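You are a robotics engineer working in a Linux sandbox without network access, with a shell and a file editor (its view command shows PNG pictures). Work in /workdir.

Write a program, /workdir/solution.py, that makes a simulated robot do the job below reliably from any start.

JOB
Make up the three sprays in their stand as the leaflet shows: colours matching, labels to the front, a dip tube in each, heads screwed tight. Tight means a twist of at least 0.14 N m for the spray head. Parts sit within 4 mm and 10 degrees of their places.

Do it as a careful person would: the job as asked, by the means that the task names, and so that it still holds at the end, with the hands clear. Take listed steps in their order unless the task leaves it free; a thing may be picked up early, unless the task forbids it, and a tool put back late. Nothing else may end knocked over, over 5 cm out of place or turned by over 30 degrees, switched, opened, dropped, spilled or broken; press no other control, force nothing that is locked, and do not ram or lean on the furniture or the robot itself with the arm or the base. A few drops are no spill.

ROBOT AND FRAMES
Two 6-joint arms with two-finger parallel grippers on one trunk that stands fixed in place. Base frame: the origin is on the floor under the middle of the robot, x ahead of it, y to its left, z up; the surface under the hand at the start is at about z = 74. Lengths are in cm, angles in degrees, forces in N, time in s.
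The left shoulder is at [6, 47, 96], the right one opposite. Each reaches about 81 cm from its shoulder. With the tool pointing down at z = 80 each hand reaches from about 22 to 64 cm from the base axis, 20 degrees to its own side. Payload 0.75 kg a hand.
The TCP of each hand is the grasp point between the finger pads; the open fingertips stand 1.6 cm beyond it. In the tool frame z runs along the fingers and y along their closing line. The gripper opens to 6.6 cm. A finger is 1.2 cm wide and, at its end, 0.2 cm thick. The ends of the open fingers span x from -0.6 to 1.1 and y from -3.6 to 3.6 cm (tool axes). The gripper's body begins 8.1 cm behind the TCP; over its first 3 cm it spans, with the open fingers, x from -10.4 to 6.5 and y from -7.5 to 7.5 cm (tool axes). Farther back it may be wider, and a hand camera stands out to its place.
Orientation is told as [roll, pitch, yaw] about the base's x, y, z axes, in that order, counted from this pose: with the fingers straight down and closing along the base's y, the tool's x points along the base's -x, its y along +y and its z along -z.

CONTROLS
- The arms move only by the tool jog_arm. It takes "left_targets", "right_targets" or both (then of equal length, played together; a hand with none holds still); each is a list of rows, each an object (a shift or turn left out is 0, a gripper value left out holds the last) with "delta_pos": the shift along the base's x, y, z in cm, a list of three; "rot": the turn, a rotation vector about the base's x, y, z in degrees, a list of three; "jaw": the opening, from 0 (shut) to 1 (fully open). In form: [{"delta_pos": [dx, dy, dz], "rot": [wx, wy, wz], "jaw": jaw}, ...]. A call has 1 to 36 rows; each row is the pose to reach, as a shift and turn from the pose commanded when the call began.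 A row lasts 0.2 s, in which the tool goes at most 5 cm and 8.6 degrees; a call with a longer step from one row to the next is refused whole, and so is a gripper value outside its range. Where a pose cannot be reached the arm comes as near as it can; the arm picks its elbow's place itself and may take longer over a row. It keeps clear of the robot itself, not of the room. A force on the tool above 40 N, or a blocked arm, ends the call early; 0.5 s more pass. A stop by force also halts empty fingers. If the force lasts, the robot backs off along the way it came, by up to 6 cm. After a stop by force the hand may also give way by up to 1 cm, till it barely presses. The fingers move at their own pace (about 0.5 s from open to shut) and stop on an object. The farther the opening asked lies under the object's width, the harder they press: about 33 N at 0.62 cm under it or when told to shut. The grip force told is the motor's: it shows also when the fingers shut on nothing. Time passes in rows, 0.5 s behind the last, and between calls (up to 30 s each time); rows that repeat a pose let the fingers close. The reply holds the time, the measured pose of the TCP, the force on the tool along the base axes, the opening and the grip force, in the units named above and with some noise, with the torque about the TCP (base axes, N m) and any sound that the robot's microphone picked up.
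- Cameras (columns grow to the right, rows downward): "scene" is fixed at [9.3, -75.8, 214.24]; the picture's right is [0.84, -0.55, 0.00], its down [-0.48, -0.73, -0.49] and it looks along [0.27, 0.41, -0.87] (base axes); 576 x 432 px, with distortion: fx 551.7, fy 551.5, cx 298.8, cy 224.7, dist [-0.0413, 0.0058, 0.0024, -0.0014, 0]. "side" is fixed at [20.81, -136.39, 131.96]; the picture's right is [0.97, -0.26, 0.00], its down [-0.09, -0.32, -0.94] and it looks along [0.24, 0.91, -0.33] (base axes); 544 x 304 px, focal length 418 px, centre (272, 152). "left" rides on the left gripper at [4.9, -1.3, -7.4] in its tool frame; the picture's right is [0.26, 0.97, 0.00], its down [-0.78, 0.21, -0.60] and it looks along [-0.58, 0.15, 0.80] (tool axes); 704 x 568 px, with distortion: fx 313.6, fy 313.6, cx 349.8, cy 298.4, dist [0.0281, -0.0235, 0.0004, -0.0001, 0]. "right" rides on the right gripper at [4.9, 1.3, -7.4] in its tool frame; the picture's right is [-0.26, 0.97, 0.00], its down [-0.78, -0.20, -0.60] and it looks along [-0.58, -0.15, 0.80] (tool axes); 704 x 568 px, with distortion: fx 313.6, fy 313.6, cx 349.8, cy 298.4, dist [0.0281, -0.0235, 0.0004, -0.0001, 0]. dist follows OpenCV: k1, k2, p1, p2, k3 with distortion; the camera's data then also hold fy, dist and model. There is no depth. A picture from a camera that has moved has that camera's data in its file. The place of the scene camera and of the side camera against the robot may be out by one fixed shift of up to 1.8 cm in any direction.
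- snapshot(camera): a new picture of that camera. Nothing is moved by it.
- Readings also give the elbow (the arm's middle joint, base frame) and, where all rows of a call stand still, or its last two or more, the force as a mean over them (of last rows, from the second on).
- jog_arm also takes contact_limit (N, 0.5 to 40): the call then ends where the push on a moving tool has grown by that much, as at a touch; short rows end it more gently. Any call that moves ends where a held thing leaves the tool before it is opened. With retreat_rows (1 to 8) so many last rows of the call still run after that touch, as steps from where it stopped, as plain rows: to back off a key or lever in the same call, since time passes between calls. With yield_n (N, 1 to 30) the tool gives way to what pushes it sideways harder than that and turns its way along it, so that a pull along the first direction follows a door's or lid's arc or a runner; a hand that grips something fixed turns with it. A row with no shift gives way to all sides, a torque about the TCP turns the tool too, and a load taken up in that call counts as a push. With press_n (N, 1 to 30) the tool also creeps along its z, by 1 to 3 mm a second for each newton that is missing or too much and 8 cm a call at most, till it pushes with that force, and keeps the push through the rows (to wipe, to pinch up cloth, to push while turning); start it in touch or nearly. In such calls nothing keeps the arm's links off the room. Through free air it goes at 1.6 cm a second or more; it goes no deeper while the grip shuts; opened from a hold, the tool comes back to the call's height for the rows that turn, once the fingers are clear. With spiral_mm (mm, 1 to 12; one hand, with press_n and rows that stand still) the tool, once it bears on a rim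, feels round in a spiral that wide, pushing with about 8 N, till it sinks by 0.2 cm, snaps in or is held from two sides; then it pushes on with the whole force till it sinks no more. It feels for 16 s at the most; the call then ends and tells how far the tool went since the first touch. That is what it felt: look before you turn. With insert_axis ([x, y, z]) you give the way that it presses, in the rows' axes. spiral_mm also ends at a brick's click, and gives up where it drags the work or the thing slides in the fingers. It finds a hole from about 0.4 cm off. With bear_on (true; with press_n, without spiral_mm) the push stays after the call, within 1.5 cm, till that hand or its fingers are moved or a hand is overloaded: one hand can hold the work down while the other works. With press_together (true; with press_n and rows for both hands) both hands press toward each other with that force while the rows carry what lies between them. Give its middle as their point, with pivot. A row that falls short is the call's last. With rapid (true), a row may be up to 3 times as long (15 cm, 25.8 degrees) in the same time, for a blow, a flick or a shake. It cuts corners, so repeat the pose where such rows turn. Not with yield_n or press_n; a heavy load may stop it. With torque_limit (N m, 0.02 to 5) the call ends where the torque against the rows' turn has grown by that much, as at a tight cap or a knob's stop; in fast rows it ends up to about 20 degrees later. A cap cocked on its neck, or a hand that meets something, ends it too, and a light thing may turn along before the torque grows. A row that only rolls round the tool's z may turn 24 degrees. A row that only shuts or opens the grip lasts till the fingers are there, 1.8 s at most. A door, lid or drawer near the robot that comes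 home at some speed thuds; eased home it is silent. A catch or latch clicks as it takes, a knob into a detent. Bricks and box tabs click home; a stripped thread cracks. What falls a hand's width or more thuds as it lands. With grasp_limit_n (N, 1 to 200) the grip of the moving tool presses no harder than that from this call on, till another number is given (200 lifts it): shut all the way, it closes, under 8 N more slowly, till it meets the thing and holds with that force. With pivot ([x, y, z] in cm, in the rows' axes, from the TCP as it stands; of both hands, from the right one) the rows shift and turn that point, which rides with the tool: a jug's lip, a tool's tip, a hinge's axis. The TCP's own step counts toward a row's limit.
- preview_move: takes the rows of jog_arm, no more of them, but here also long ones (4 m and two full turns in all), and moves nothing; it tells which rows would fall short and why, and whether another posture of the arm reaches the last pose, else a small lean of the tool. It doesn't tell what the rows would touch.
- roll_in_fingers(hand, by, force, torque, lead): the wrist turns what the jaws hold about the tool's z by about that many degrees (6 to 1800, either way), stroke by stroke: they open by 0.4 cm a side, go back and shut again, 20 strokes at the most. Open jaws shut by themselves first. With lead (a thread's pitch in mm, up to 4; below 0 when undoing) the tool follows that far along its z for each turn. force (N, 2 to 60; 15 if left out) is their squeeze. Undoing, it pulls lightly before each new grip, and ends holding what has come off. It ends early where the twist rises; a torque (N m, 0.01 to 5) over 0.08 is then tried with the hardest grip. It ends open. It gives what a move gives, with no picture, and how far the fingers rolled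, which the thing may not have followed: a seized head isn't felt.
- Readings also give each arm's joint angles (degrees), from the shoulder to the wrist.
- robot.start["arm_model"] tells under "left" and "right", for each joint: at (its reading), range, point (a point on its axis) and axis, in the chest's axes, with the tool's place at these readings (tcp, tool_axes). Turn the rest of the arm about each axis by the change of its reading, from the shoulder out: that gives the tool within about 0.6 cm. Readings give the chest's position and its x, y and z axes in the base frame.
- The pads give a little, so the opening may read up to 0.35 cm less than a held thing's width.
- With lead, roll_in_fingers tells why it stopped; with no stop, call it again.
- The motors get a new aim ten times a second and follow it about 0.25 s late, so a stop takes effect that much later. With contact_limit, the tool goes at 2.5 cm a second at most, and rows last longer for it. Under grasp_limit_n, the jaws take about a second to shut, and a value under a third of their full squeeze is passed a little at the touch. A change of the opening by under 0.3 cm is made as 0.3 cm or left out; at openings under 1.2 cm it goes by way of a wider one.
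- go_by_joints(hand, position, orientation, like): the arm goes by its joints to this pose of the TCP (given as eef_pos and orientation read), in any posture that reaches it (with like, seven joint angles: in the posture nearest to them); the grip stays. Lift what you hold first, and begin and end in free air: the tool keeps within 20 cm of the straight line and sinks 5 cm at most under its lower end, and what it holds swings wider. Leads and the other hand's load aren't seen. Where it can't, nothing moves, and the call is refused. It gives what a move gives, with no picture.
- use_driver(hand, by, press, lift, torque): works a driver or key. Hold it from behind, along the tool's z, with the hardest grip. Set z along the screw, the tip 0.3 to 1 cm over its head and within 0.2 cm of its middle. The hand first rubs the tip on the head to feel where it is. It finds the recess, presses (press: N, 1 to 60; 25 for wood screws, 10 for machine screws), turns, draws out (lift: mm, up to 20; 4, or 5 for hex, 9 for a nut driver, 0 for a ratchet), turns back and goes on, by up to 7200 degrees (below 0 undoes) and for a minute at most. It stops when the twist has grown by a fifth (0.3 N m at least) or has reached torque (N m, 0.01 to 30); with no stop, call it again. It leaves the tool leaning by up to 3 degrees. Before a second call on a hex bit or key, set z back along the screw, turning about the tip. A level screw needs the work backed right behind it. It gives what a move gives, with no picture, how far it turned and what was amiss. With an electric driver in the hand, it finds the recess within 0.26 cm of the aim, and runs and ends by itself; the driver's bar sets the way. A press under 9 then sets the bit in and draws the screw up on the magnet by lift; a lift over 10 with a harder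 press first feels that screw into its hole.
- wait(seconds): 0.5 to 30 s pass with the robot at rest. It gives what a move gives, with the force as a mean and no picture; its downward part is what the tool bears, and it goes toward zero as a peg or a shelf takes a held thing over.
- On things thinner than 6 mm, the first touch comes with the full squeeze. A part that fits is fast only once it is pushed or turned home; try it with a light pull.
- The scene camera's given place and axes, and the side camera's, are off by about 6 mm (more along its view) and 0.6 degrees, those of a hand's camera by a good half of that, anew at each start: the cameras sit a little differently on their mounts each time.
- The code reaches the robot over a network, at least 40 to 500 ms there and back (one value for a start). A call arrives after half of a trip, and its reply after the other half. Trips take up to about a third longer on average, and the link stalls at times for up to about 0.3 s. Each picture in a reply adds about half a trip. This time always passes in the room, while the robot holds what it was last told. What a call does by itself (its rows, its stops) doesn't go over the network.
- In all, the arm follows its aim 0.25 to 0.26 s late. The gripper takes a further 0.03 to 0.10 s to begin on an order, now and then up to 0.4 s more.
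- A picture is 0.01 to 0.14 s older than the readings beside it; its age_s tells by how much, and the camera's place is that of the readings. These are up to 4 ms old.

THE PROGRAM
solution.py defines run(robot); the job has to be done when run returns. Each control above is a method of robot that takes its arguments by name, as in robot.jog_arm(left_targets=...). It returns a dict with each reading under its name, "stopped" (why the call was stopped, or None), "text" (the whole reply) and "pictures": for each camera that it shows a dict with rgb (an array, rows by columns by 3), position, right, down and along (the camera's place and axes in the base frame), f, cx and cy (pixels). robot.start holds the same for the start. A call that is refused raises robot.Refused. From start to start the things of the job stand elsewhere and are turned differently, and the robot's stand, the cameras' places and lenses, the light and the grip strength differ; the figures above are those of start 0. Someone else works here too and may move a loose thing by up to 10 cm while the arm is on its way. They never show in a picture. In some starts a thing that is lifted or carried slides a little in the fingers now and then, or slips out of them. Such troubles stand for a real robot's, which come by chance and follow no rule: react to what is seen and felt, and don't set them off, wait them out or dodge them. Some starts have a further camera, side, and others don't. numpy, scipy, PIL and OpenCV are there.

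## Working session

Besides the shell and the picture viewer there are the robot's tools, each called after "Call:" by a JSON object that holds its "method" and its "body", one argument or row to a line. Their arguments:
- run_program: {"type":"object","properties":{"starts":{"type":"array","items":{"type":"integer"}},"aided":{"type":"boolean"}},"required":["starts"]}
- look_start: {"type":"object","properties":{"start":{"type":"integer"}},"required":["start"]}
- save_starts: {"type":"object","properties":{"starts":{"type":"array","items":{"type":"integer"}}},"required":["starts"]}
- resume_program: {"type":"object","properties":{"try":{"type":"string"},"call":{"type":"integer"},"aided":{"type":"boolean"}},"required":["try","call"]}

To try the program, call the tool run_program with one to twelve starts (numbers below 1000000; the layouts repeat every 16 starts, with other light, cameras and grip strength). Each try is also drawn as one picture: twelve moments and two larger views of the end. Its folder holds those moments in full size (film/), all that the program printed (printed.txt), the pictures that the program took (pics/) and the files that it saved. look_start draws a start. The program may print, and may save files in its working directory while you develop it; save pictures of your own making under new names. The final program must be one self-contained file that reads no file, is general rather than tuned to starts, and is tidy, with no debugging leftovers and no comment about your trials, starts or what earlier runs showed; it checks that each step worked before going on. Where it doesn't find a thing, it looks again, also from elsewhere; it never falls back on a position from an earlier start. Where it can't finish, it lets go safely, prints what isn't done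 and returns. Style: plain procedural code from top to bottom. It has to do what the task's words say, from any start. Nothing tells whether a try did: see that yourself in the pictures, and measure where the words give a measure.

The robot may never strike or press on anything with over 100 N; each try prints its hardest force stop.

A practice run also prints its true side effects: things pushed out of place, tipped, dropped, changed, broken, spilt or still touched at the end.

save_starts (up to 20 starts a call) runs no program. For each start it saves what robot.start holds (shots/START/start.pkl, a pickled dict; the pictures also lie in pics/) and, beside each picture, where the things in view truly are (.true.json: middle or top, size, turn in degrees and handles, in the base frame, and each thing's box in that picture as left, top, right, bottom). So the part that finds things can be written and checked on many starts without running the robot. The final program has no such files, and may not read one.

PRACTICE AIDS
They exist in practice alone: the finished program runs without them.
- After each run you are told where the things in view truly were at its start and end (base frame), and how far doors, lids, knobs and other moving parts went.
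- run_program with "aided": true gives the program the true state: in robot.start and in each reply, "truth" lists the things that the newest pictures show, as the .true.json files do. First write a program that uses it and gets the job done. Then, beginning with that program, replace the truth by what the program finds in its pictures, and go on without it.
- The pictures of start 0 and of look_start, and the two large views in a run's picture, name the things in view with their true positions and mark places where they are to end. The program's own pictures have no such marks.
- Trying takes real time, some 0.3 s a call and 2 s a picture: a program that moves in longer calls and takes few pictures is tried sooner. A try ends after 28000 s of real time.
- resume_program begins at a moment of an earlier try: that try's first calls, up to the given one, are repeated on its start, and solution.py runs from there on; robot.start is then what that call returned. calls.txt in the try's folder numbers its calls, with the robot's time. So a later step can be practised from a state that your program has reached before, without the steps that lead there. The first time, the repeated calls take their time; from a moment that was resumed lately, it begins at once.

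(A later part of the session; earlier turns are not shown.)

```bash
cd /workdir && wc -l src/*.py dev/*.py && cat src/p1_geom.py src/p2_shapes.py src/p3_world.py
```

```text
   132 src/p1_geom.py
   128 src/p2_shapes.py
   155 src/p3_world.py
   192 src/p4_vision.py
   223 src/p5_motion.py
   144 src/p6_look.py
   191 src/p6s_survey.py
   372 src/p7_handle.py
   293 src/p8_job.py
     8 dev/_r.py
    15 dev/_t.py
    10 dev/a1.py
    28 dev/a2.py
    31 dev/a3.py
    26 dev/a4.py
    43 dev/a5.py
     9 dev/a6.py
    17 dev/a7.py
    53 dev/aid.py
    29 dev/b1.py
    34 dev/ba1.py
    28 dev/ba2.py
    59 dev/ba3.py
    15 dev/ba4.py
    23 dev/ba5.py
    31 dev/base0.py
    52 dev/base1.py
     6 dev/c.py
    38 dev/calbottle.py
    23 dev/calfinger.py
    29 dev/calhead.py
    18 dev/calstand.py
    15 dev/cmp.py
    14 dev/d1.py
    18 dev/d2.py
    25 dev/d3.py
    16 dev/d4.py
    14 dev/d5.py
    18 dev/d6.py
     8 dev/d7.py
   145 dev/e1.py
     7 dev/e2.py
    73 dev/e3.py
    17 dev/e4.py
    16 dev/e5.py
    15 dev/e6.py
    13 dev/e7.py
     8 dev/e8.py
    13 dev/ed.py
     8 dev/h.py
    42 dev/kin.py
    18 dev/lab1.py
    14 dev/lay.py
    34 dev/lm.py
    33 dev/mock.py
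    56 dev/models0.py
    15 dev/mont.py
    50 dev/off.py
    14 dev/p.py
    13 dev/res.py
    38 dev/rp.py
    32 dev/shp.py
    10 dev/slips.py
    35 dev/sv1.py
     4 dev/sv2.py
     6 dev/t1.py
    23 dev/trk.py
    15 dev/v.py
   133 dev/vis0.py
    14 dev/z.py
  3497 total
"""Make up three sprays in their stand: bottles first, then dip tubes, then spray heads.

Lengths are in cm and angles in degrees. A pose is a 4 x 4 matrix.
"""
import heapq
import itertools
import math

import cv2
import numpy as np
from numpy.linalg import inv, norm
from scipy import ndimage
from scipy.spatial import ConvexHull
from scipy.spatial.distance import cdist

# ---------------------------------------------------------------- geometry

TABLE = 74.0
HANDS = ("left", "right")
OTHER = {"left": "right", "right": "left"}
SHOULDER = {"left": np.array([6.0, 47.0, 96.0]), "right": np.array([6.0, -47.0, 96.0])}
MIRROR = {"left": np.array([-1.0, 1, 1, -1, 1, -1]), "right": np.ones(6)}
UPPER_ARM, FOREARM, WRIST = math.hypot(30, 6), 30.0, 20.0
CRANK = math.degrees(math.atan2(6, 30))
JOINT_LOW = np.array([-150.0, -70, CRANK + 18, -165, 18, -170])
JOINT_HIGH = np.array([150.0, 68, 160, 165, 123, 170])
DOWN = np.diag([-1.0, 1, -1, 1])
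FLANGE = np.array([[0.0, 0, 1, WRIST], [0, 1, 0, 0], [-1, 0, 0, 0], [0, 0, 0, 1]])
EYE = np.eye(4)


def shift(x=0.0, y=0.0, z=0.0):
    pose = np.eye(4)
    pose[:3, 3] = x, y, z
    return pose


def turn(axis, angle):
    """A turn about axis 0, 1 or 2; for an array of angles, an array of poses."""
    angle = np.radians(angle)
    pose = np.zeros(np.shape(angle) + (4, 4))
    i, j = (axis + 1) % 3, (axis + 2) % 3
    pose[..., axis, axis] = pose[..., 3, 3] = 1
    pose[..., i, i] = pose[..., j, j] = np.cos(angle)
    pose[..., j, i] = np.sin(angle)
    pose[..., i, j] = -pose[..., j, i]
    return pose


def nudge(step):
    """The pose for a rotation vector followed by a shift (six numbers)."""
    pose = shift(*step[3:])
    pose[:3, :3] = cv2.Rodrigues(np.radians(np.asarray(step[:3], float)))[0]
    return pose


def rotation_vector(rotation):
    sines = np.array([rotation[2, 1] - rotation[1, 2], rotation[0, 2] - rotation[2, 0], rotation[1, 0] - rotation[0, 1]])
    if np.trace(rotation) > 2.99:
        return np.degrees(sines / 2)
    return np.degrees(cv2.Rodrigues(np.ascontiguousarray(rotation))[0][:, 0])


def difference(first, second):
    """The nudge that takes the first pose to the second, in the first one's axes."""
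    pose = inv(first) @ second
    return np.r_[rotation_vector(pose[:3, :3]), pose[:3, 3]]


def adjoint(pose):
    """Takes a small nudge in the axes of pose to the axes that pose is given in."""
    rotation, out = pose[:3, :3], np.zeros((6, 6))
    out[:3, :3] = out[3:, 3:] = rotation
    out[3:, :3] = np.cross(pose[:3, 3], rotation.T).T * np.pi / 180
    return out


def apply(pose, points):
    return np.asarray(points, float) @ pose[:3, :3].T + pose[:3, 3]


def wrap(angle):
    return (angle + 180) % 360 - 180


def flat(points):
    """Places on the table as complex numbers."""
    return points[..., 0] + 1j * points[..., 1]


def heading(vector):
    return np.degrees(np.arctan2(vector[..., 1], vector[..., 0]))


def lean(vector):
    """The angle between a unit vector and straight up."""
    return np.degrees(np.arccos(np.clip(vector[..., 2], -1, 1)))


def ramp(x, zero, one):
    return np.clip((x - zero) / (one - zero), 0, 1)


def arm_frames(hand, joints):
    """The frames of the six joints and of the tool, for one posture or an array of them."""
    q = np.moveaxis(np.asarray(joints) * MIRROR[hand], -1, 0)
    frames = [shift(*SHOULDER[hand]) @ turn(2, q[0])]
    for step in (turn(1, q[1]), shift(6, 0, 30) @ turn(1, q[2] - 90), shift(20) @ turn(0, q[3]),
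                 shift(10) @ turn(1, q[4]), turn(0, q[5]), FLANGE):
        frames.append(frames[-1] @ step)
    return frames


def forward(hand, joints):
    return arm_frames(hand, joints)[-1]


def inverse(hand, pose):
    """The joint angles that put the tool at a pose or an array of poses; NaN where it is too far."""
    wrist = pose[..., :3, 3] - WRIST * pose[..., :3, 2] - SHOULDER[hand]
    span = norm(wrist, axis=-1)
    span = np.where((span > 10) & (span < UPPER_ARM + FOREARM), span, np.nan)
    inner = np.arccos((UPPER_ARM ** 2 + span ** 2 - FOREARM ** 2) / (2 * UPPER_ARM * span))
    q1 = heading(wrist)
    q2 = np.degrees(np.arccos(wrist[..., 2] / span) - inner) - CRANK
    q3 = np.degrees(np.arccos((span ** 2 - UPPER_ARM ** 2 - FOREARM ** 2) / (2 * UPPER_ARM * FOREARM))) + CRANK
    rest = turn(1, 90 - q2 - q3) @ turn(2, -q1) @ pose @ inv(FLANGE)
    bends = (np.arctan2(rest[..., 1, 0], -rest[..., 2, 0]), np.arccos(np.clip(rest[..., 0, 0], -1, 1)),
             np.arctan2(rest[..., 0, 1], rest[..., 0, 2]))
    return np.stack([q1, q2, q3, *np.degrees(bends)], -1) * MIRROR[hand]


# ---------------------------------------------------------------- shapes
# A shape is a list of convex parts, each with the paint that its outline is recognised by.

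KINDS = ("stand", "bottle", "head", "tube")
COLOURS = ("blue", "green", "pink")
PITCH = 11.2
POCKET_FLOOR, POCKET_TOP = 1.2, 4.2
BOTTLE_HEIGHT, TUBE_FLANGE = 14.2, 13.25
TUBE_SEAT = shift(z=BOTTLE_HEIGHT - TUBE_FLANGE)
HEAD_LOOSE, HEAD_TIGHT, THREAD = 13.4, 12.6, 720.0


def part(points, paint, labelled=False):
    points = np.asarray(points, float)
    low, high = points.min(0), points.max(0)
    return {"points": points, "paint": paint, "labelled": labelled, "middle": (low + high) / 2, "half": (high - low) / 2,
            "planes": np.unique(ConvexHull(points).equations.round(5), axis=0)}


def box(xs, ys, zs):
    return np.array(list(itertools.product(xs, ys, zs)), float)


def lathe(*sections, count=32):
    """Points round the z axis; a section is (z, radius) or (z, x radius, y radius, squareness)."""
    angles = np.arange(count) * 2 * np.pi / count
    circle = np.c_[np.cos(angles), np.sin(angles)]
    rings = []
    for z, *size in sections:
        rx, ry, power = size if len(size) == 3 else (size[0], size[0], 2)
        rings.append(np.c_[np.sign(circle) * abs(circle) ** (2 / power) * (rx, ry), np.full(count, z)])
    return np.vstack(rings)


def slab(profile, half_width, radius):
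    """An outline in the x-z plane, drawn out along y, with rounded edges."""
    corners = np.array(profile, float)
    sides = np.roll(corners, -1, 0) - corners
    normals = np.c_[sides[:, 1], -sides[:, 0]] / norm(sides, axis=1)[:, None]
    mitres = normals + np.roll(normals, 1, 0)
    core = corners - radius * mitres / (mitres * normals).sum(1)[:, None]
    ball = np.delete(box(*[(-1, 0, 1)] * 3), 13, 0)
    ball *= radius / norm(ball, axis=1)[:, None]
    return np.vstack([ball + (x, y, z) for x, z in core for y in (radius - half_width, half_width - radius)])


def stand_shape():
    """x runs from the blue pocket to the pink one; the front, with the colour patches, faces -y."""
    parts = [part(box(np.linspace(-15.8, 15.8, 17), (-4, 4), (0.2, 1.05)), "grey")]
    for x, colour in zip((-PITCH, 0, PITCH), COLOURS):
        walls = np.vstack([box((-3.7, 3.7), (-2.55, 2.55), [POCKET_FLOOR]), box((-3.44, 3.44), (-2.34, 2.34), [4.15])])
        parts.append(part(walls + (x, 0, 0), "grey"))
        parts.append(part(box((x - 2.59, x + 2.59), (-2.58, -2.49), (1.87, 3.44)), colour))
    return parts


def bottle_shape(colour):
    """The origin is under the middle of the foot; the front label faces -y."""
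    body = lathe((0, 2.68, 1.63, 3), (0.17, 2.94, 1.89, 3), (8.26, 2.94, 1.89, 3), (9.28, 2.67, 1.9, 2.8),
                 (11.12, 2.01, 1.79, 2.3), (12.25, 1.37))
    return [part(body, colour, True), part(lathe((12.15, 1.29), (BOTTLE_HEIGHT, 1.29)), colour)]


def tube_shape():
    return [part(lathe((TUBE_FLANGE, 1.19), (13.41, 1.19)), "white"), part(lathe((13.41, 0.59), (14.4, 0.59), count=20), "white"),
            part(lathe((5.4, 0.26), (TUBE_FLANGE, 0.26), count=12), "white"), part(lathe((0, 0.26), (5.4, 0.26), count=12), "white")]


def head_shape(colour):
    """The origin is under the middle of the collar; the nozzle points along -x."""
    profile = [(3.7, 3.47), (2.56, 6.13), (1.75, 6.63), (-3.95, 7.0), (-3.93, 4.93), (-1.19, 3.97)]
    return [part(lathe((0, 1.72), (2.8, 1.72), (3.3, 1.26)), colour), part(lathe((3.2, 1.16), (4.4, 1.16), count=24), colour),
            part(slab(profile, 1.15, 0.36), colour),
            part(slab([(-3.9, 5.22), (-3.9, 6.72), (-5.17, 6.72), (-5.17, 5.22)], 0.74, 0.2), "white"),
            part(box((-3.9, -2.4), (-0.65, 0.65), (0.5, 4.8)), None)]


FINGER = [part([(0.83, 0, 1.5), (-0.16, 0, 1.5), (0.83, 0.16, 1.5), (-0.16, 0.16, 1.5),
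                (-2.02, 0.49, -4), (1.8, 1.91, -3), (-2.02, 1.99, -4), (1.8, 0.49, -3)], "black"),
          part(lathe((0.8, 2.05), (3.8, 2.05), count=12)[:, [0, 2, 1]] + (0.9, 0, -5.55), None),
          part(np.vstack([box([0.9], (0.8, 3.8), [-5.5]), box([-3.4], (0.7, 4.5), [-7]), box([-2], (0.5, 2), [-4])]), None)]
PALM = part(np.vstack([box((-10.4, 6.5), (-7.5, 7.5), (-8.1, -11)), box((-5, 5), (-5, 5), [-24])]), None)
DECK = part(box(np.linspace(-15, 18, 8), np.linspace(-62, 62, 32), (78, 83.5)), None)


def finger_shape(gap):
    return [{"paint": piece["paint"], "points": (piece["points"] + (0, gap / 2, 0)) * (1, side, 1),
             "planes": (piece["planes"] - np.outer(piece["planes"][:, 1], (0, 0, 0, gap / 2))) * (1, side, 1, 1)}
            for side in (-1, 1) for piece in FINGER]


def shape_of(kind, colour=None):
    if kind == "stand":
        return stand_shape()
    if kind == "tube":
        return tube_shape()
    return bottle_shape(colour) if kind == "bottle" else head_shape(colour)


def hand_balls(gap):
    """Balls (x, y, z, radius) that cover a gripper, in its tool frame."""
    fingers = [(x, side * (gap / 2 + y), z, radius) for side in (-1, 1) for x, y, z, radius in
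               ((0.33, 0.1, 1.1, 0.5), (0.3, 0.3, 0.2, 0.7), (0.2, 0.6, -1.2, 1.1), (0, 1.1, -3, 1.8), (0, 1.9, -5.5, 2.6))]
    body = [(x, y, -9.6, 2.3) for x in (-9, -6, -3, 0, 2.5, 5) for y in (-6, -3, 0, 3, 6) if x > -7 or abs(y) < 4]
    return np.array(fingers + body + [(4.9, 0, -7.4, 2.3), (-7, 0, -12.5, 3), (0, 0, -13, 5), (0, 0, -17, 4), (0, 0, -20, 4)])


def shape_balls(parts):
    """Small balls that fill the parts' bounding boxes."""
    balls = []
    for piece in parts:
        radius = min(0.8, piece["half"].min())
        spans = [np.linspace(-h, h, 1 + math.ceil(h - 0.2)) if h > 0.2 else [0] for h in piece["half"] - radius]
        balls += [(*(piece["middle"] + point), radius) for point in box(*spans)]
    return np.array(balls)


def shape_skin(parts, paint, count=150):
    """Points spread over the parts of one paint, and normals as long as the area that each stands for."""
    hulls = [ConvexHull(piece["points"]) for piece in parts if piece["paint"] == paint]
    corners = np.vstack([hull.points[hull.simplices] for hull in hulls])
    normals = np.vstack([hull.equations[:, :3] for hull in hulls])
    areas = np.cumsum(norm(np.cross(corners[:, 1] - corners[:, 0], corners[:, 2] - corners[:, 0]), axis=1) / 2)
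    chosen = np.searchsorted(areas, (np.arange(count) + 0.5) / count * areas[-1])
    shares = np.random.default_rng(0).dirichlet((1, 1, 1), count)
    return (corners[chosen] * shares[:, :, None]).sum(1), normals[chosen] * areas[-1] / count


# ---------------------------------------------------------------- world model
# Every node (arm, hand, camera, thing) has a pose in its parent and six error terms in one
# covariance matrix, so that a picture corrects the things and the arms together.

nodes = {}
state = {}
JOINT_DOUBT = (0.8, 0.6, 0.6, 3.0, 1.8, 3.2)
HAND_DOUBT = np.array([0.3, 0.3, 0.3, 0.1, 0.1, 0.12])


class Trouble(Exception):
    """A step did not work; the job looks again and goes on."""


def add_node(name, parent, pose, doubt, **more):
    if name not in nodes:
        nodes[name] = {"slot": slice(len(state["cov"]), len(state["cov"]) + 6)}
        state["cov"] = np.pad(state["cov"], (0, 6))
    nodes[name].update(more)
    reset_node(name, parent, pose, doubt)


def reset_node(name, parent, pose, doubt):
    slot = nodes[name]["slot"]
    nodes[name].update(parent=parent, pose=pose)
    state["cov"][slot] = state["cov"][:, slot] = 0
    add_doubt(name, doubt)


def add_doubt(name, doubt):
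    slot = nodes[name]["slot"]
    state["cov"][slot, slot] += np.diag(np.square(doubt))


def world(name):
    return EYE if name is None else world(nodes[name]["parent"]) @ nodes[name]["pose"]


def lineage(name):
    return [] if name is None else [name] + lineage(nodes[name]["parent"])


def sensitivity(name, frame):
    """How the error terms move a node, as a nudge in the axes of frame."""
    out = np.zeros((6, len(state["cov"])))
    for link in lineage(name):
        node = nodes[link]
        if "offset" in node:
            frames = arm_frames(node["hand"], joints(node["hand"]) + node["offset"])
            axes = [adjoint(inv(frame) @ joint)[:, axis] for joint, axis in zip(frames, (2, 1, 1, 0, 1, 0))]
            out[:, node["slot"]] = np.array(axes).T * MIRROR[node["hand"]]
        else:
            out[:, node["slot"]] = adjoint(inv(frame) @ world(link))
    return out


def relative_sensitivity(name, base):
    frame = world(name)
    return sensitivity(name, frame) - sensitivity(base, frame)


def correct(sense, prior, step, posterior):
    """Spread a measured step, whose covariance went from prior to posterior, over all nodes."""
    gain = state["cov"] @ sense.T @ inv(prior)
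    change = gain @ step
    cov = state["cov"] - gain @ (prior - posterior) @ gain.T
    state["cov"] = (cov + cov.T) / 2
    for node in nodes.values():
        if "offset" in node:
            node["offset"] = node["offset"] + change[node["slot"]]
            node["pose"] = forward(node["hand"], joints(node["hand"]) + node["offset"])
        else:
            node["pose"] = node["pose"] @ nudge(change[node["slot"]])


def constrain(name, base, pose, doubt):
    """Tell the model that a node lies at pose in base, give or take doubt."""
    sense = relative_sensitivity(name, base)
    prior = sense @ state["cov"] @ sense.T + 1e-8 * np.eye(6)
    gain = prior @ inv(prior + np.diag(np.square(doubt)))
    correct(sense, prior, gain @ difference(inv(world(base)) @ world(name), pose), prior - gain @ prior)


def reparent(name, parent):
    """Hand a node over to another parent, keeping its place and what is known of it."""
    mix = np.eye(len(state["cov"]))
    mix[nodes[name]["slot"]] = relative_sensitivity(name, parent)
    state["cov"] = mix @ state["cov"] @ mix.T
    nodes[name].update(pose=inv(world(parent)) @ world(name), parent=parent)


def remember():
    return {name: dict(node) for name, node in nodes.items()}, state["cov"].copy(), state["reading"]


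def recall(memory):
    for name, node in memory[0].items():
        nodes[name].update(node)
    state.update(cov=memory[1].copy(), reading=memory[2])


def things(kind=None):
    """The things whose places are known."""
    return [name for name, node in nodes.items() if "kind" in node and kind in (None, node["kind"])
            and all(nodes[link].get("found", True) for link in lineage(name))]


def family(name):
    return [other for other in things() if name in lineage(other)]


def held(hand):
    return next((name for name in things() if nodes[name]["parent"] == hand), None)


def joints(hand):
    return np.array(state["reading"][hand + "_joint angles"])[[0, 1, 3, 4, 5, 6]]


def finger_gap(hand):
    return state["reading"][hand + "_finger_gap"]


def take_reading(reply):
    """Follow the arms' readings; what was known of a hand's small errors fades as it moves."""
    state["reading"] = reply
    for hand in HANDS:
        arm, node = nodes[hand + " arm"], nodes[hand]
        pose = forward(hand, joints(hand) + arm["offset"])
        moved = difference(arm["pose"], pose)
        keep = math.exp(-norm(moved[:3]) / 150 - norm(moved[3:]) / 40)
        arm["pose"], node["pose"] = pose, nudge(keep * difference(EYE, node["pose"]))
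        state["cov"][node["slot"]] *= keep
        state["cov"][:, node["slot"]] *= keep
        add_doubt(hand, HAND_DOUBT * math.sqrt(1 - keep ** 2))


def camera_pose(picture):
    pose = shift(*picture["position"])
    left, _, right = np.linalg.svd(np.array([picture["right"], picture["down"], picture["along"]]).T)
    pose[:3, :3] = left @ right
    return pose


def begin(robot):
    nodes.clear()
    state.update(robot=robot, reading=robot.start, cov=np.zeros((0, 0)), slack={hand: np.zeros(6) for hand in HANDS},
                 chance=np.random.default_rng(0), heights=np.zeros(CHART_SIZE), surveys=0)
    for hand in HANDS:
        pose = forward(hand, joints(hand))
        add_node(hand + " arm", None, pose, JOINT_DOUBT, hand=hand, offset=np.zeros(6))
        add_node(hand, hand + " arm", EYE, HAND_DOUBT)
        add_node(hand + " camera", hand, inv(pose) @ camera_pose(robot.start["pictures"][hand]), (0.3,) * 6)
```

```bash
cd /workdir && cat src/p4_vision.py src/p5_motion.py
```

```text
# ---------------------------------------------------------------- fitting shapes to pictures

TABLE_COLOUR = np.array([207.0, 200.0, 175.0])


def make_view(hand, picture):
    """A picture without distortion, its colours balanced on the table top."""
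    lens = np.array([[picture["f"], 0, picture["cx"]], [0, picture.get("fy", picture["f"]), picture["cy"]], [0, 0, 1]])
    rgb = picture["rgb"]
    maps = cv2.initUndistortRectifyMap(lens, np.array(picture.get("dist", [0.0] * 5)), None, lens, rgb.shape[1::-1], cv2.CV_32FC1)
    rgb = cv2.remap(rgb, *maps, cv2.INTER_CUBIC, borderMode=cv2.BORDER_REPLICATE)
    view = {"hand": hand, "camera": hand + " camera", "lens": lens, "reading": state["reading"], "image": rgb}
    pixels, seen = locate(view, box(np.arange(24, 60, 1.5), np.arange(-50, 42, 1.5), [TABLE]))
    colours = sample(cv2.blur(rgb, (3, 3)), pixels[seen]) + 1.0
    colours = colours[colours[:, 1] > 90]
    tints, node = np.log(colours / colours[:, 1:2] / TABLE_COLOUR * 200), nodes[view["camera"]]
    if "tints" not in node:
        node["tints"] = tints[colours[:, 1] >= np.median(colours[:, 1])]
    beige = norm(tints - np.median(node["tints"], 0), axis=1) < 0.05
    node["tints"] = np.vstack([node["tints"], tints[beige & (colours.max(1) < 245)]])[-5000:]
    level = np.percentile(colours[beige, 1], 65) if beige.sum() > 15 else 200
    image = rgb * np.float32(200 / level / np.exp(np.median(node["tints"], 0)))
    view["image"] = cv2.GaussianBlur(np.where(rgb > 250, image.max(-1, keepdims=True), image), (0, 0), 0.7)
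    return view


def project(view, points):
    return points[:, :2] / points[:, 2:] * np.diag(view["lens"])[:2] + view["lens"][:2, 2]


def in_picture(view, pixels, border=5):
    return ((pixels > border) & (pixels < np.array(view["image"].shape[1::-1]) - 1 - border)).all(1)


def locate(view, points):
    """The pixels of points of the base frame, and which of them lie in the picture."""
    points = apply(inv(world(view["camera"])), points)
    pixels = project(view, np.c_[points[:, :2], np.maximum(points[:, 2], 1)])
    return pixels, (points[:, 2] > 1) & in_picture(view, pixels)


def sample(image, pixels):
    return np.stack([ndimage.map_coordinates(image[..., k], [pixels[..., 1], pixels[..., 0]], order=1, mode="nearest")
                     for k in range(3)], -1)


def likeness(paint, colours):
    """How much each colour looks like the paint, from 0 to 1."""
    red, green, blue = np.moveaxis(colours, -1, 0) / (colours.max(-1) + 12)
    cool = blue - red
    if paint == "green":
        return ramp(green - np.maximum(red, 1.03 * blue), 0.06, 0.2)
    if paint == "blue":
        return ramp(cool + 0.1 * ramp(colours[..., 2], 130, 170), 0.33, 0.5) * ramp(blue - green, 0.03, 0.12)
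    if paint == "pink":
        return ramp(red - green, 0.12, 0.25) * ramp(blue - green, -0.02, 0.05)
    if paint == "grey":
        return ramp(cool, -0.07, 0.02) * ramp(cool, 0.5, 0.35) * ramp(abs(2 * green - red - blue), 0.3, 0.18) * ramp(colours[..., 0], 190, 160)
    if paint == "table":
        return ramp(cool, -0.06, -0.1) * ramp(cool, -0.27, -0.22) * ramp(abs(green - red + 0.03), 0.08, 0.05) * ramp(colours[..., 1], 70, 100)
    if paint == "table or wood":
        return ramp(cool, -0.06, -0.1) * ramp(green - blue, 0, 0.05) * ramp(red - green, -0.05, 0) * ramp(colours[..., 0], 60, 90)
    if paint == "white":
        return ramp(cool, -0.13, -0.08) * ramp(cool, 0.13, 0.07) * ramp(abs(green - red), 0.12, 0.07) * ramp(colours[..., 1], 70, 110)
    return ramp(colours.max(-1), 105, 75) * ramp(np.ptp(colours, axis=-1), 30, 15)


def strength(paint, colours):
    """A measure that falls where the paint ends."""
    if paint == "white":
        return -400 * np.ptp(colours, axis=-1) / (colours.max(-1) + 12) - 80 * ramp(colours.max(-1), 110, 50)
    return colours @ {"green": (-0.5, 1, -0.5), "blue": (-1, 0, 1), "pink": (0.5, -1, 0.5), "grey": (-1, 0, 0), "black": (0, -1, 0)}[paint]


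def silhouette(view, piece, pose):
    """The corners of a part's outline in the picture: their numbers and their pixels."""
    points = apply(pose, piece["points"])
    ahead = np.flatnonzero(points[:, 2] > 0.8)
    if len(ahead) < 3:
        return None
    pixels = project(view, points[ahead])
    order = cv2.convexHull(pixels.astype(np.float32), returnPoints=False)[:, 0]
    return (ahead[order], pixels[order]) if len(order) > 2 else None


def depth_inside(polygon, pixels):
    sides = np.roll(polygon, -1, 0) - polygon
    normals = np.c_[sides[:, 1], -sides[:, 0]] / (norm(sides, axis=1)[:, None] + 1e-9)
    return -(pixels @ normals.T - (normals * polygon).sum(1)).max(1)


def entry_depth(piece, pose, rays):
    normals = piece["planes"][:, :3] @ pose[:3, :3].T
    slopes = rays @ normals.T
    return np.where(slopes < -1e-9, (normals @ pose[:3, 3] - piece["planes"][:, 3]) / np.minimum(slopes, -1e-9), -np.inf).max(1)


def screens(view, without=()):
    """Every part that may hide something in this view, with its pose in the camera and its silhouette."""
    to_camera = inv(world(view["camera"]))
    shapes = [(nodes[name]["parts"], name) for name in things() if name not in without]
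    shapes += [(finger_shape(finger_gap(hand)), hand) for hand in HANDS if hand not in without]
    placed = [(piece, to_camera @ world(name)) for parts, name in shapes for piece in parts]
    placed += [(PALM, to_camera @ world(OTHER[view["hand"]])), (DECK, to_camera)]
    return [(piece, pose, shape[1]) for piece, pose in placed if (shape := silhouette(view, piece, pose))]


def outline(view, parts, pose, others, margin=3.0, spacing=4.0):
    """Points along the visible outline of a shape: part, point, pixel and outward normal of each."""
    shapes = [silhouette(view, piece, pose) for piece in parts]
    rows = [np.zeros((0, 8))]
    for k, (piece, shape) in enumerate(zip(parts, shapes)):
        if shape and piece["paint"]:
            corners, pixels = piece["points"][shape[0]], shape[1]
            sides = np.roll(pixels, -1, 0) - pixels
            lengths = norm(sides, axis=1) + 1e-9
            ends = np.cumsum(lengths)
            along = np.arange(spacing / 2, min(ends[-1], 20000), spacing)
            first = np.searchsorted(ends, along)
            second = (first + 1) % len(pixels)
            share = (1 - (ends[first] - along) / lengths[first])[:, None]
            depths = apply(pose, corners)[:, 2:]
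            deep_share = share * depths[first] / (share * depths[first] + (1 - share) * depths[second])
            rows.append(np.c_[np.full(len(along), k), corners[first] + deep_share * (corners[second] - corners[first]),
                              pixels[first] + share * sides[first], (sides[:, ::-1] * (1, -1) / lengths[:, None])[first]])
    rows = np.vstack(rows)
    rows = rows[in_picture(view, rows[:, 4:6])]
    owner, points, pixels, normals = rows[:, 0].astype(int), rows[:, 1:4], rows[:, 4:6], rows[:, 6:]
    paints = np.array([str(piece["paint"]) for piece in parts])[owner]
    in_camera = apply(pose, points)
    # A bottle's wall doesn't show its paint where the label is, nor where it is seen at a grazing angle.
    on_label = (abs(points - (0, 0, 6)) < (2.5, 9, 2.9)).all(1)
    grazed = (points[:, 2] < 8.5) & (abs(in_camera @ pose[:3, 2]) > 0.97 * norm(in_camera, axis=1))
    shown = ~(np.array([piece.get("labelled", False) for piece in parts])[owner] & (on_label | grazed))
    covers = [(piece, pose, shape[1], k, 1.5, 0) for k, (piece, shape) in enumerate(zip(parts, shapes)) if shape]
    for piece, place, polygon, k, step, slack in covers + [(*other, -1, 0, margin) for other in others]:
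        near = shown & (owner != k) & ((pixels > polygon.min(0) - 20) & (pixels < polygon.max(0) + 20)).all(1)
        if near.any():
            near[near] = depth_inside(polygon, (pixels + step * normals)[near]) > -slack
            behind = entry_depth(piece, place, in_camera[near] / in_camera[near, 2:]) > in_camera[near, 2] - 0.05
            shown[near] = behind & (paints[near] != piece["paint"])
    in_camera = in_camera[shown]
    pull = np.c_[normals[shown], -(normals[shown] * in_camera[:, :2]).sum(1) / in_camera[:, 2]]
    pull = (pull * view["lens"][0, 0] / in_camera[:, 2:]) @ pose[:3, :3]
    return {"part": owner[shown], "paint": paints[shown], "pixel": pixels[shown], "normal": normals[shown],
            "slope": np.c_[np.cross(points[shown], pull) * np.pi / 180, pull]}


def find_edges(view, marks, reach):
    """For each outline point, how far along its normal the paint ends, and how clearly."""
    steps = np.arange(-reach - 4, reach + 5.0)
    colours = sample(view["image"], marks["pixel"][:, None] + steps[:, None] * marks["normal"][:, None])
    offsets, weights = np.zeros((2, len(colours)))
    inner = np.arange(4, len(steps) - 4)
    for paint in set(marks["paint"]):
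        chosen = marks["paint"] == paint
        like, level = likeness(paint, colours[chosen]), strength(paint, colours[chosen])
        if paint == "white":
            like = np.interp(level, (-85, -58, -28), (0, 0.4, 1.8))
        change = sum(like[:, inner - k] - like[:, inner + k] for k in (2, 3, 4)) / 3
        before, fall, after = (level[:, inner + k - 1] - level[:, inner + k + 1] for k in (-1, 0, 1))
        score = ramp(change, 0.2, 0.6) * ramp(fall, 3, 20) * (fall >= np.maximum(before, after))
        best = np.arange(len(score)), (score * (1 - 0.4 * (steps[inner] / reach) ** 2) * (1 + 0.002 * fall)).argmax(1)
        fine = 0.5 * (after - before)[best] / np.maximum((2 * fall - before - after)[best], 1e-6)
        offsets[chosen], weights[chosen] = steps[inner][best[1]] + np.clip(fine, -1, 1), score[best]
    return offsets, weights


def fit(view, parts, expected, prior, others, reach=36):
    """Fit a shape's outline to the picture; expected is its pose in the camera, prior the covariance of that."""
    pose = expected
    slopes = outline(view, parts, pose, others)["slope"]
    if len(slopes) < 12:
        return None
    reach = min(reach, 5 + 2.5 * np.sqrt(np.percentile(((slopes @ prior) * slopes).sum(1), 80)))
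    stiffness = inv(prior)
    for reach in [r for r in (36, 26, 18, 13, 9, 6) if r <= reach + 2] + [4, 3, 3]:
        marks = outline(view, parts, pose, others, 3 + reach / 3)
        offsets, weights = find_edges(view, marks, reach)
        slopes, step, scale = marks["slope"], np.zeros(6), max(0.8, reach / 3)
        pull = stiffness @ difference(expected, pose)
        for width, power in ((2, 1), (1, 1), (1, 2), (1, 2), (1, 2)):
            trust = weights / (1 + ((offsets - slopes @ step) / (scale * width)) ** 2) ** power / (2 * scale) ** 2
            information = slopes.T @ (slopes * trust[:, None]) + stiffness
            step = np.linalg.solve(information, slopes.T @ (trust * offsets) - pull)
        pose = pose @ nudge(step)
    good = (weights > 0.2) & (abs(offsets - slopes @ step) < 1.5)
    step, missed = difference(expected, pose), np.where(marks["paint"] == "white", 0.5, 1)[~good].sum()
    return {"pose": pose, "step": step, "cov": inv(information), "count": len(good), "good": good.sum(), "missed": missed,
            "share": good.sum() / max(good.sum() + missed, 1), "surprise": math.sqrt(step @ stiffness @ step), "marks": marks, "hits": good}


# ---------------------------------------------------------------- motion

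PLAY = np.array([0.2, 1.2, 0.35, 0.2, 0.2, 0.22])
JOINT_SWEEP = np.array([0.9, 0.9, 0.7, 0.3, 0.35, 0.15])
OPEN = 6.6
CHART_SIZE = (70, 150)
CELLS = box(15 + np.arange(CHART_SIZE[0]), np.arange(CHART_SIZE[1]) - 90, [TABLE])


def sag(q):
    """How far the joints hang behind their aim under the arm's weight."""
    reach = UPPER_ARM * math.sin(math.radians(q[1] + CRANK)) + FOREARM * math.sin(math.radians(q[1] + q[2]))
    return np.array([0, 0.037 * reach - 0.35, 0, 0, 0.15, 0])


def posture(hand, pose):
    """The joint readings at which the tool truly is at a pose, or at each of an array of poses."""
    return inverse(hand, pose @ inv(nodes[hand]["pose"])) - nodes[hand + " arm"]["offset"]


def leeway(postures):
    """How far a posture stays from the joints' limits; below zero where it can't be reached."""
    return np.nan_to_num(np.minimum(postures - JOINT_LOW, JOINT_HIGH - postures).min(-1), nan=-99)


def load_balls(name, in_tool):
    balls = nodes[name]["balls"]
    return np.c_[apply(in_tool, balls[:, :3]), balls[:, 3]]


def carried(hand):
    return [load_balls(name, inv(world(hand)) @ world(name)) for name in things() if hand in lineage(name)]


def arm_balls(hand, postures, balls):
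    """Centres and radii of the balls given in the tool frame, then of those that cover the arm."""
    frames = arm_frames(hand, np.atleast_2d(postures) + nodes[hand + " arm"]["offset"])
    tool = frames[6] @ nodes[hand]["pose"]
    centres = balls[:, :3] @ tool[:, :3, :3].transpose(0, 2, 1) + tool[:, None, :3, 3]
    shoulder, elbow, wrist = (frames[i][:, None, :3, 3] for i in (1, 2, 4))
    share = np.linspace(0, 0.85, 6)[:, None]
    links = [elbow + share * (wrist - elbow), elbow + share[1:] * (shoulder - elbow)]
    return np.concatenate([centres] + links, 1), np.r_[balls[:, 3], np.full(11, 4.5)]


def cells_at(points):
    return tuple(np.clip(np.rint(points[..., k] - CELLS[0, k]), 0, CHART_SIZE[k] - 1).astype(int) for k in (0, 1))


def ground(points):
    return TABLE + state["heights"][cells_at(points)]


def box_distance(piece, points):
    out = abs(points - piece["middle"]) - piece["half"]
    return norm(np.maximum(out, 0), axis=-1) + np.minimum(out.max(-1), 0)


def room(centres, radii, ignore=()):
    """For each set of balls, the least distance to the robot's deck, to the table and to the things on it."""
    least = box_distance(DECK, centres) - 1
    if TABLE not in ignore:
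        least = np.minimum(least, centres[..., 2] - ground(centres))
    for name in things():
        if name not in ignore and not set(lineage(name)) & {*HANDS}:
            local = apply(inv(world(name)), centres)
            least = np.min([least] + [box_distance(piece, local) for piece in nodes[name]["parts"]], 0)
    return (least - radii).min(-1)


def clearance(hand, postures, balls, ignore=(), alone=False):
    centres, radii = arm_balls(hand, postures, balls)
    least = room(centres, radii, ignore)
    if not alone:
        other = OTHER[hand]
        far, far_radii = arm_balls(other, joints(other), np.vstack([hand_balls(OPEN)] + carried(other)))
        apart = (cdist(centres.reshape(-1, 3), far[0]) - far_radii).min(1).reshape(len(centres), -1) - radii
        least = np.minimum(least, apart.min(1) - 2)
    return least


def sweep(first, second):
    return norm((second - first) * JOINT_SWEEP)


def route(hand, goal, margin=2.0):
    """Postures that lead to goal with room to spare, or None."""
    balls = np.vstack([hand_balls(finger_gap(hand))] + carried(hand))
    ends = np.array([joints(hand), goal])
    at_ends = clearance(hand, ends, balls)

    def is_clear(postures):
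        from_ends = cdist(postures * JOINT_SWEEP, ends * JOINT_SWEEP)
        needed = np.minimum((at_ends - 0.25 + 0.15 * from_ends).min(1), margin)
        return clearance(hand, postures, balls) >= needed

    def between(first, second):
        return np.linspace(first, second, 2 + int(sweep(first, second) / 1.5))

    if is_clear(between(*ends)).all():
        return [goal]
    stops = []
    for pose in forward(hand, ends + nodes[hand + " arm"]["offset"]):
        inward = (SHOULDER[hand] - pose[:3, 3]) * (1, 1, 0) / norm((SHOULDER[hand] - pose[:3, 3])[:2])
        stops += [posture(hand, shift(*(back * inward + (0, 0, up))) @ pose) for up in (0, 3, 6, 10, 15, 20) for back in (0, 4, 10)]
    stops = [q for q in stops if leeway(q) > 0]
    for spread in (6, 12, 25):
        guesses = np.linspace(*ends, 80) + state["chance"].normal(size=(80, 6)) * spread * (0.7, 1, 1, 1, 1.2, 1.5)
        stops += list(np.clip(guesses, JOINT_LOW + 2, JOINT_HIGH - 2))
        stops = [q for q, clear in zip(stops, is_clear(np.array(stops))) if clear]
        points = np.array([*ends, *stops])
        cost = cdist(points * JOINT_SWEEP, points * JOINT_SWEEP)
        queue, done, checks = [(0.0, 0.0, (0,))], set(), 0
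        while queue and checks < 500:
            _, spent, path = heapq.heappop(queue)
            if path[-1] in done:
                continue
            checks += 1
            if len(path) > 1 and not is_clear(between(points[path[-2]], points[path[-1]])).all():
                continue
            if path[-1] == 1:
                return list(points[list(path[1:])])
            done.add(path[-1])
            for k in set(range(len(points))) - done:
                total = spent + cost[path[-1], k] + 3
                heapq.heappush(queue, (total + 1.5 * cost[k, 1], total, path + (k,)))
    return None


def jog(hand, postures, pace=4.0, gap=None, touch=False, first_rows=(), **options):
    """Drive the arm through postures at pace cm a row, leading each joint by its play.

    Returns why the robot stopped early, or None."""
    path = [joints(hand)]
    for q in postures:
        path += list(np.linspace(path[-1], q, 2 + int(sweep(path[-1], q) / 0.3))[1:])
    slack, aims = state["slack"][hand], []
    for before, q in zip(path[:1] + path, path):
        slack = np.clip(slack - 10 * (q - before), -PLAY, PLAY) if aims else slack
        aims.append(q - sag(q) - slack)
    poses, kept = forward(hand, np.array(aims)), [0]
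    for k in range(2, len(aims)):
        step = difference(poses[kept[-1]], poses[k])
        if norm(forward(hand, path[k])[:3, 3] - forward(hand, path[kept[-1]])[:3, 3]) > pace \
                or norm(step[3:]) > 4.8 or norm(step[:3]) > 8.2 or sweep(path[kept[-1]], path[k]) > 2 * pace:
            kept.append(k - 1)
    kept.append(len(aims) - 1)
    for first in range(0, len(kept) - 1, 35):
        chunk = kept[first:first + 36]
        rows = [{"delta_pos": (poses[k] - poses[chunk[0]])[:3, 3].tolist(),
                 "rot": rotation_vector(poses[k][:3, :3] @ poses[chunk[0]][:3, :3].T).tolist()} for k in chunk[1:]]
        if gap is not None:
            rows[0]["jaw"] = gap / OPEN
        reply = state["robot"].jog_arm(**{hand + "_targets": [*first_rows, *rows]}, **options)
        take_reading(reply)
        if reply["stopped"] or "out of reach" in reply["text"]:
            state["slack"] = {side: -sag(joints(side)) for side in HANDS}
            return reply["stopped"] or "out of reach"
    moved = abs(joints(hand) - path[0]) > 0.25
    left_over = joints(hand) - sag(joints(hand)) - aims[-1]
    state["slack"][hand] = left_over if touch else np.where(moved, slack, np.clip(left_over, -PLAY, PLAY))
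    return None


def straight(first, second):
    """Poses along the straight way between two poses of the tool."""
    step = difference(first, second)
    count = 1 + int(max(norm(step[3:]), norm(step[:3]) / 5))
    return np.array([first @ nudge(step * k / count) for k in range(1, count + 1)])


def follow(hand, poses, pace=2.0, **options):
    postures = posture(hand, poses)
    if leeway(postures).min() < -6 or any(sweep(*pair) > 12 for pair in zip([joints(hand), *postures], postures)):
        raise Trouble("the way is out of the %s arm's reach" % hand)
    return jog(hand, postures, pace, **options)


def slide(hand, pose, pace=2.0, **options):
    return follow(hand, straight(world(hand), pose), pace, **options)


def is_at(hand, pose, within):
    """Whether the tool is near a pose; the height of a held thing matters less than its place."""
    error = (pose - world(hand))[:3, 3] * (1, 1, 0.4 if held(hand) else 1)
    return norm(error) < within and norm(difference(world(hand), pose)[:3]) < 0.6 + 3 * within


def settle(hand, pose, within=0.15):
    """Go straight to pose and take out what the soft joints leave over."""
    for _ in range(3):
        if slide(hand, pose):
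            raise Trouble("the %s hand met something" % hand)
        if is_at(hand, pose, within):
            break


def travel(hand, pose, gap=None):
    """Go to a pose by a clear way."""
    goal = posture(hand, pose)
    postures = route(hand, goal) if leeway(goal) > -6 else None
    if postures is None:
        raise Trouble("no clear way for the %s hand" % hand)
    if jog(hand, postures, 2.5 if held(hand) else 4.0, gap):
        raise Trouble("the %s hand was stopped on its way" % hand)


def park(hand):
    parked = shift(28, SHOULDER[hand][1], 106) @ DOWN
    if norm(difference(world(hand), parked)[3:]) > 3:
        travel(hand, parked)


def relax(hand):
    """Take the aim back to where the hand is, so that it no longer pushes."""
    jog(hand, [joints(hand)])


def set_fingers(hand, gap, force=200):
    row = {"jaw": gap / OPEN}
    take_reading(state["robot"].jog_arm(**{hand + "_targets": [row] * 3}, grasp_limit_n=force))
```

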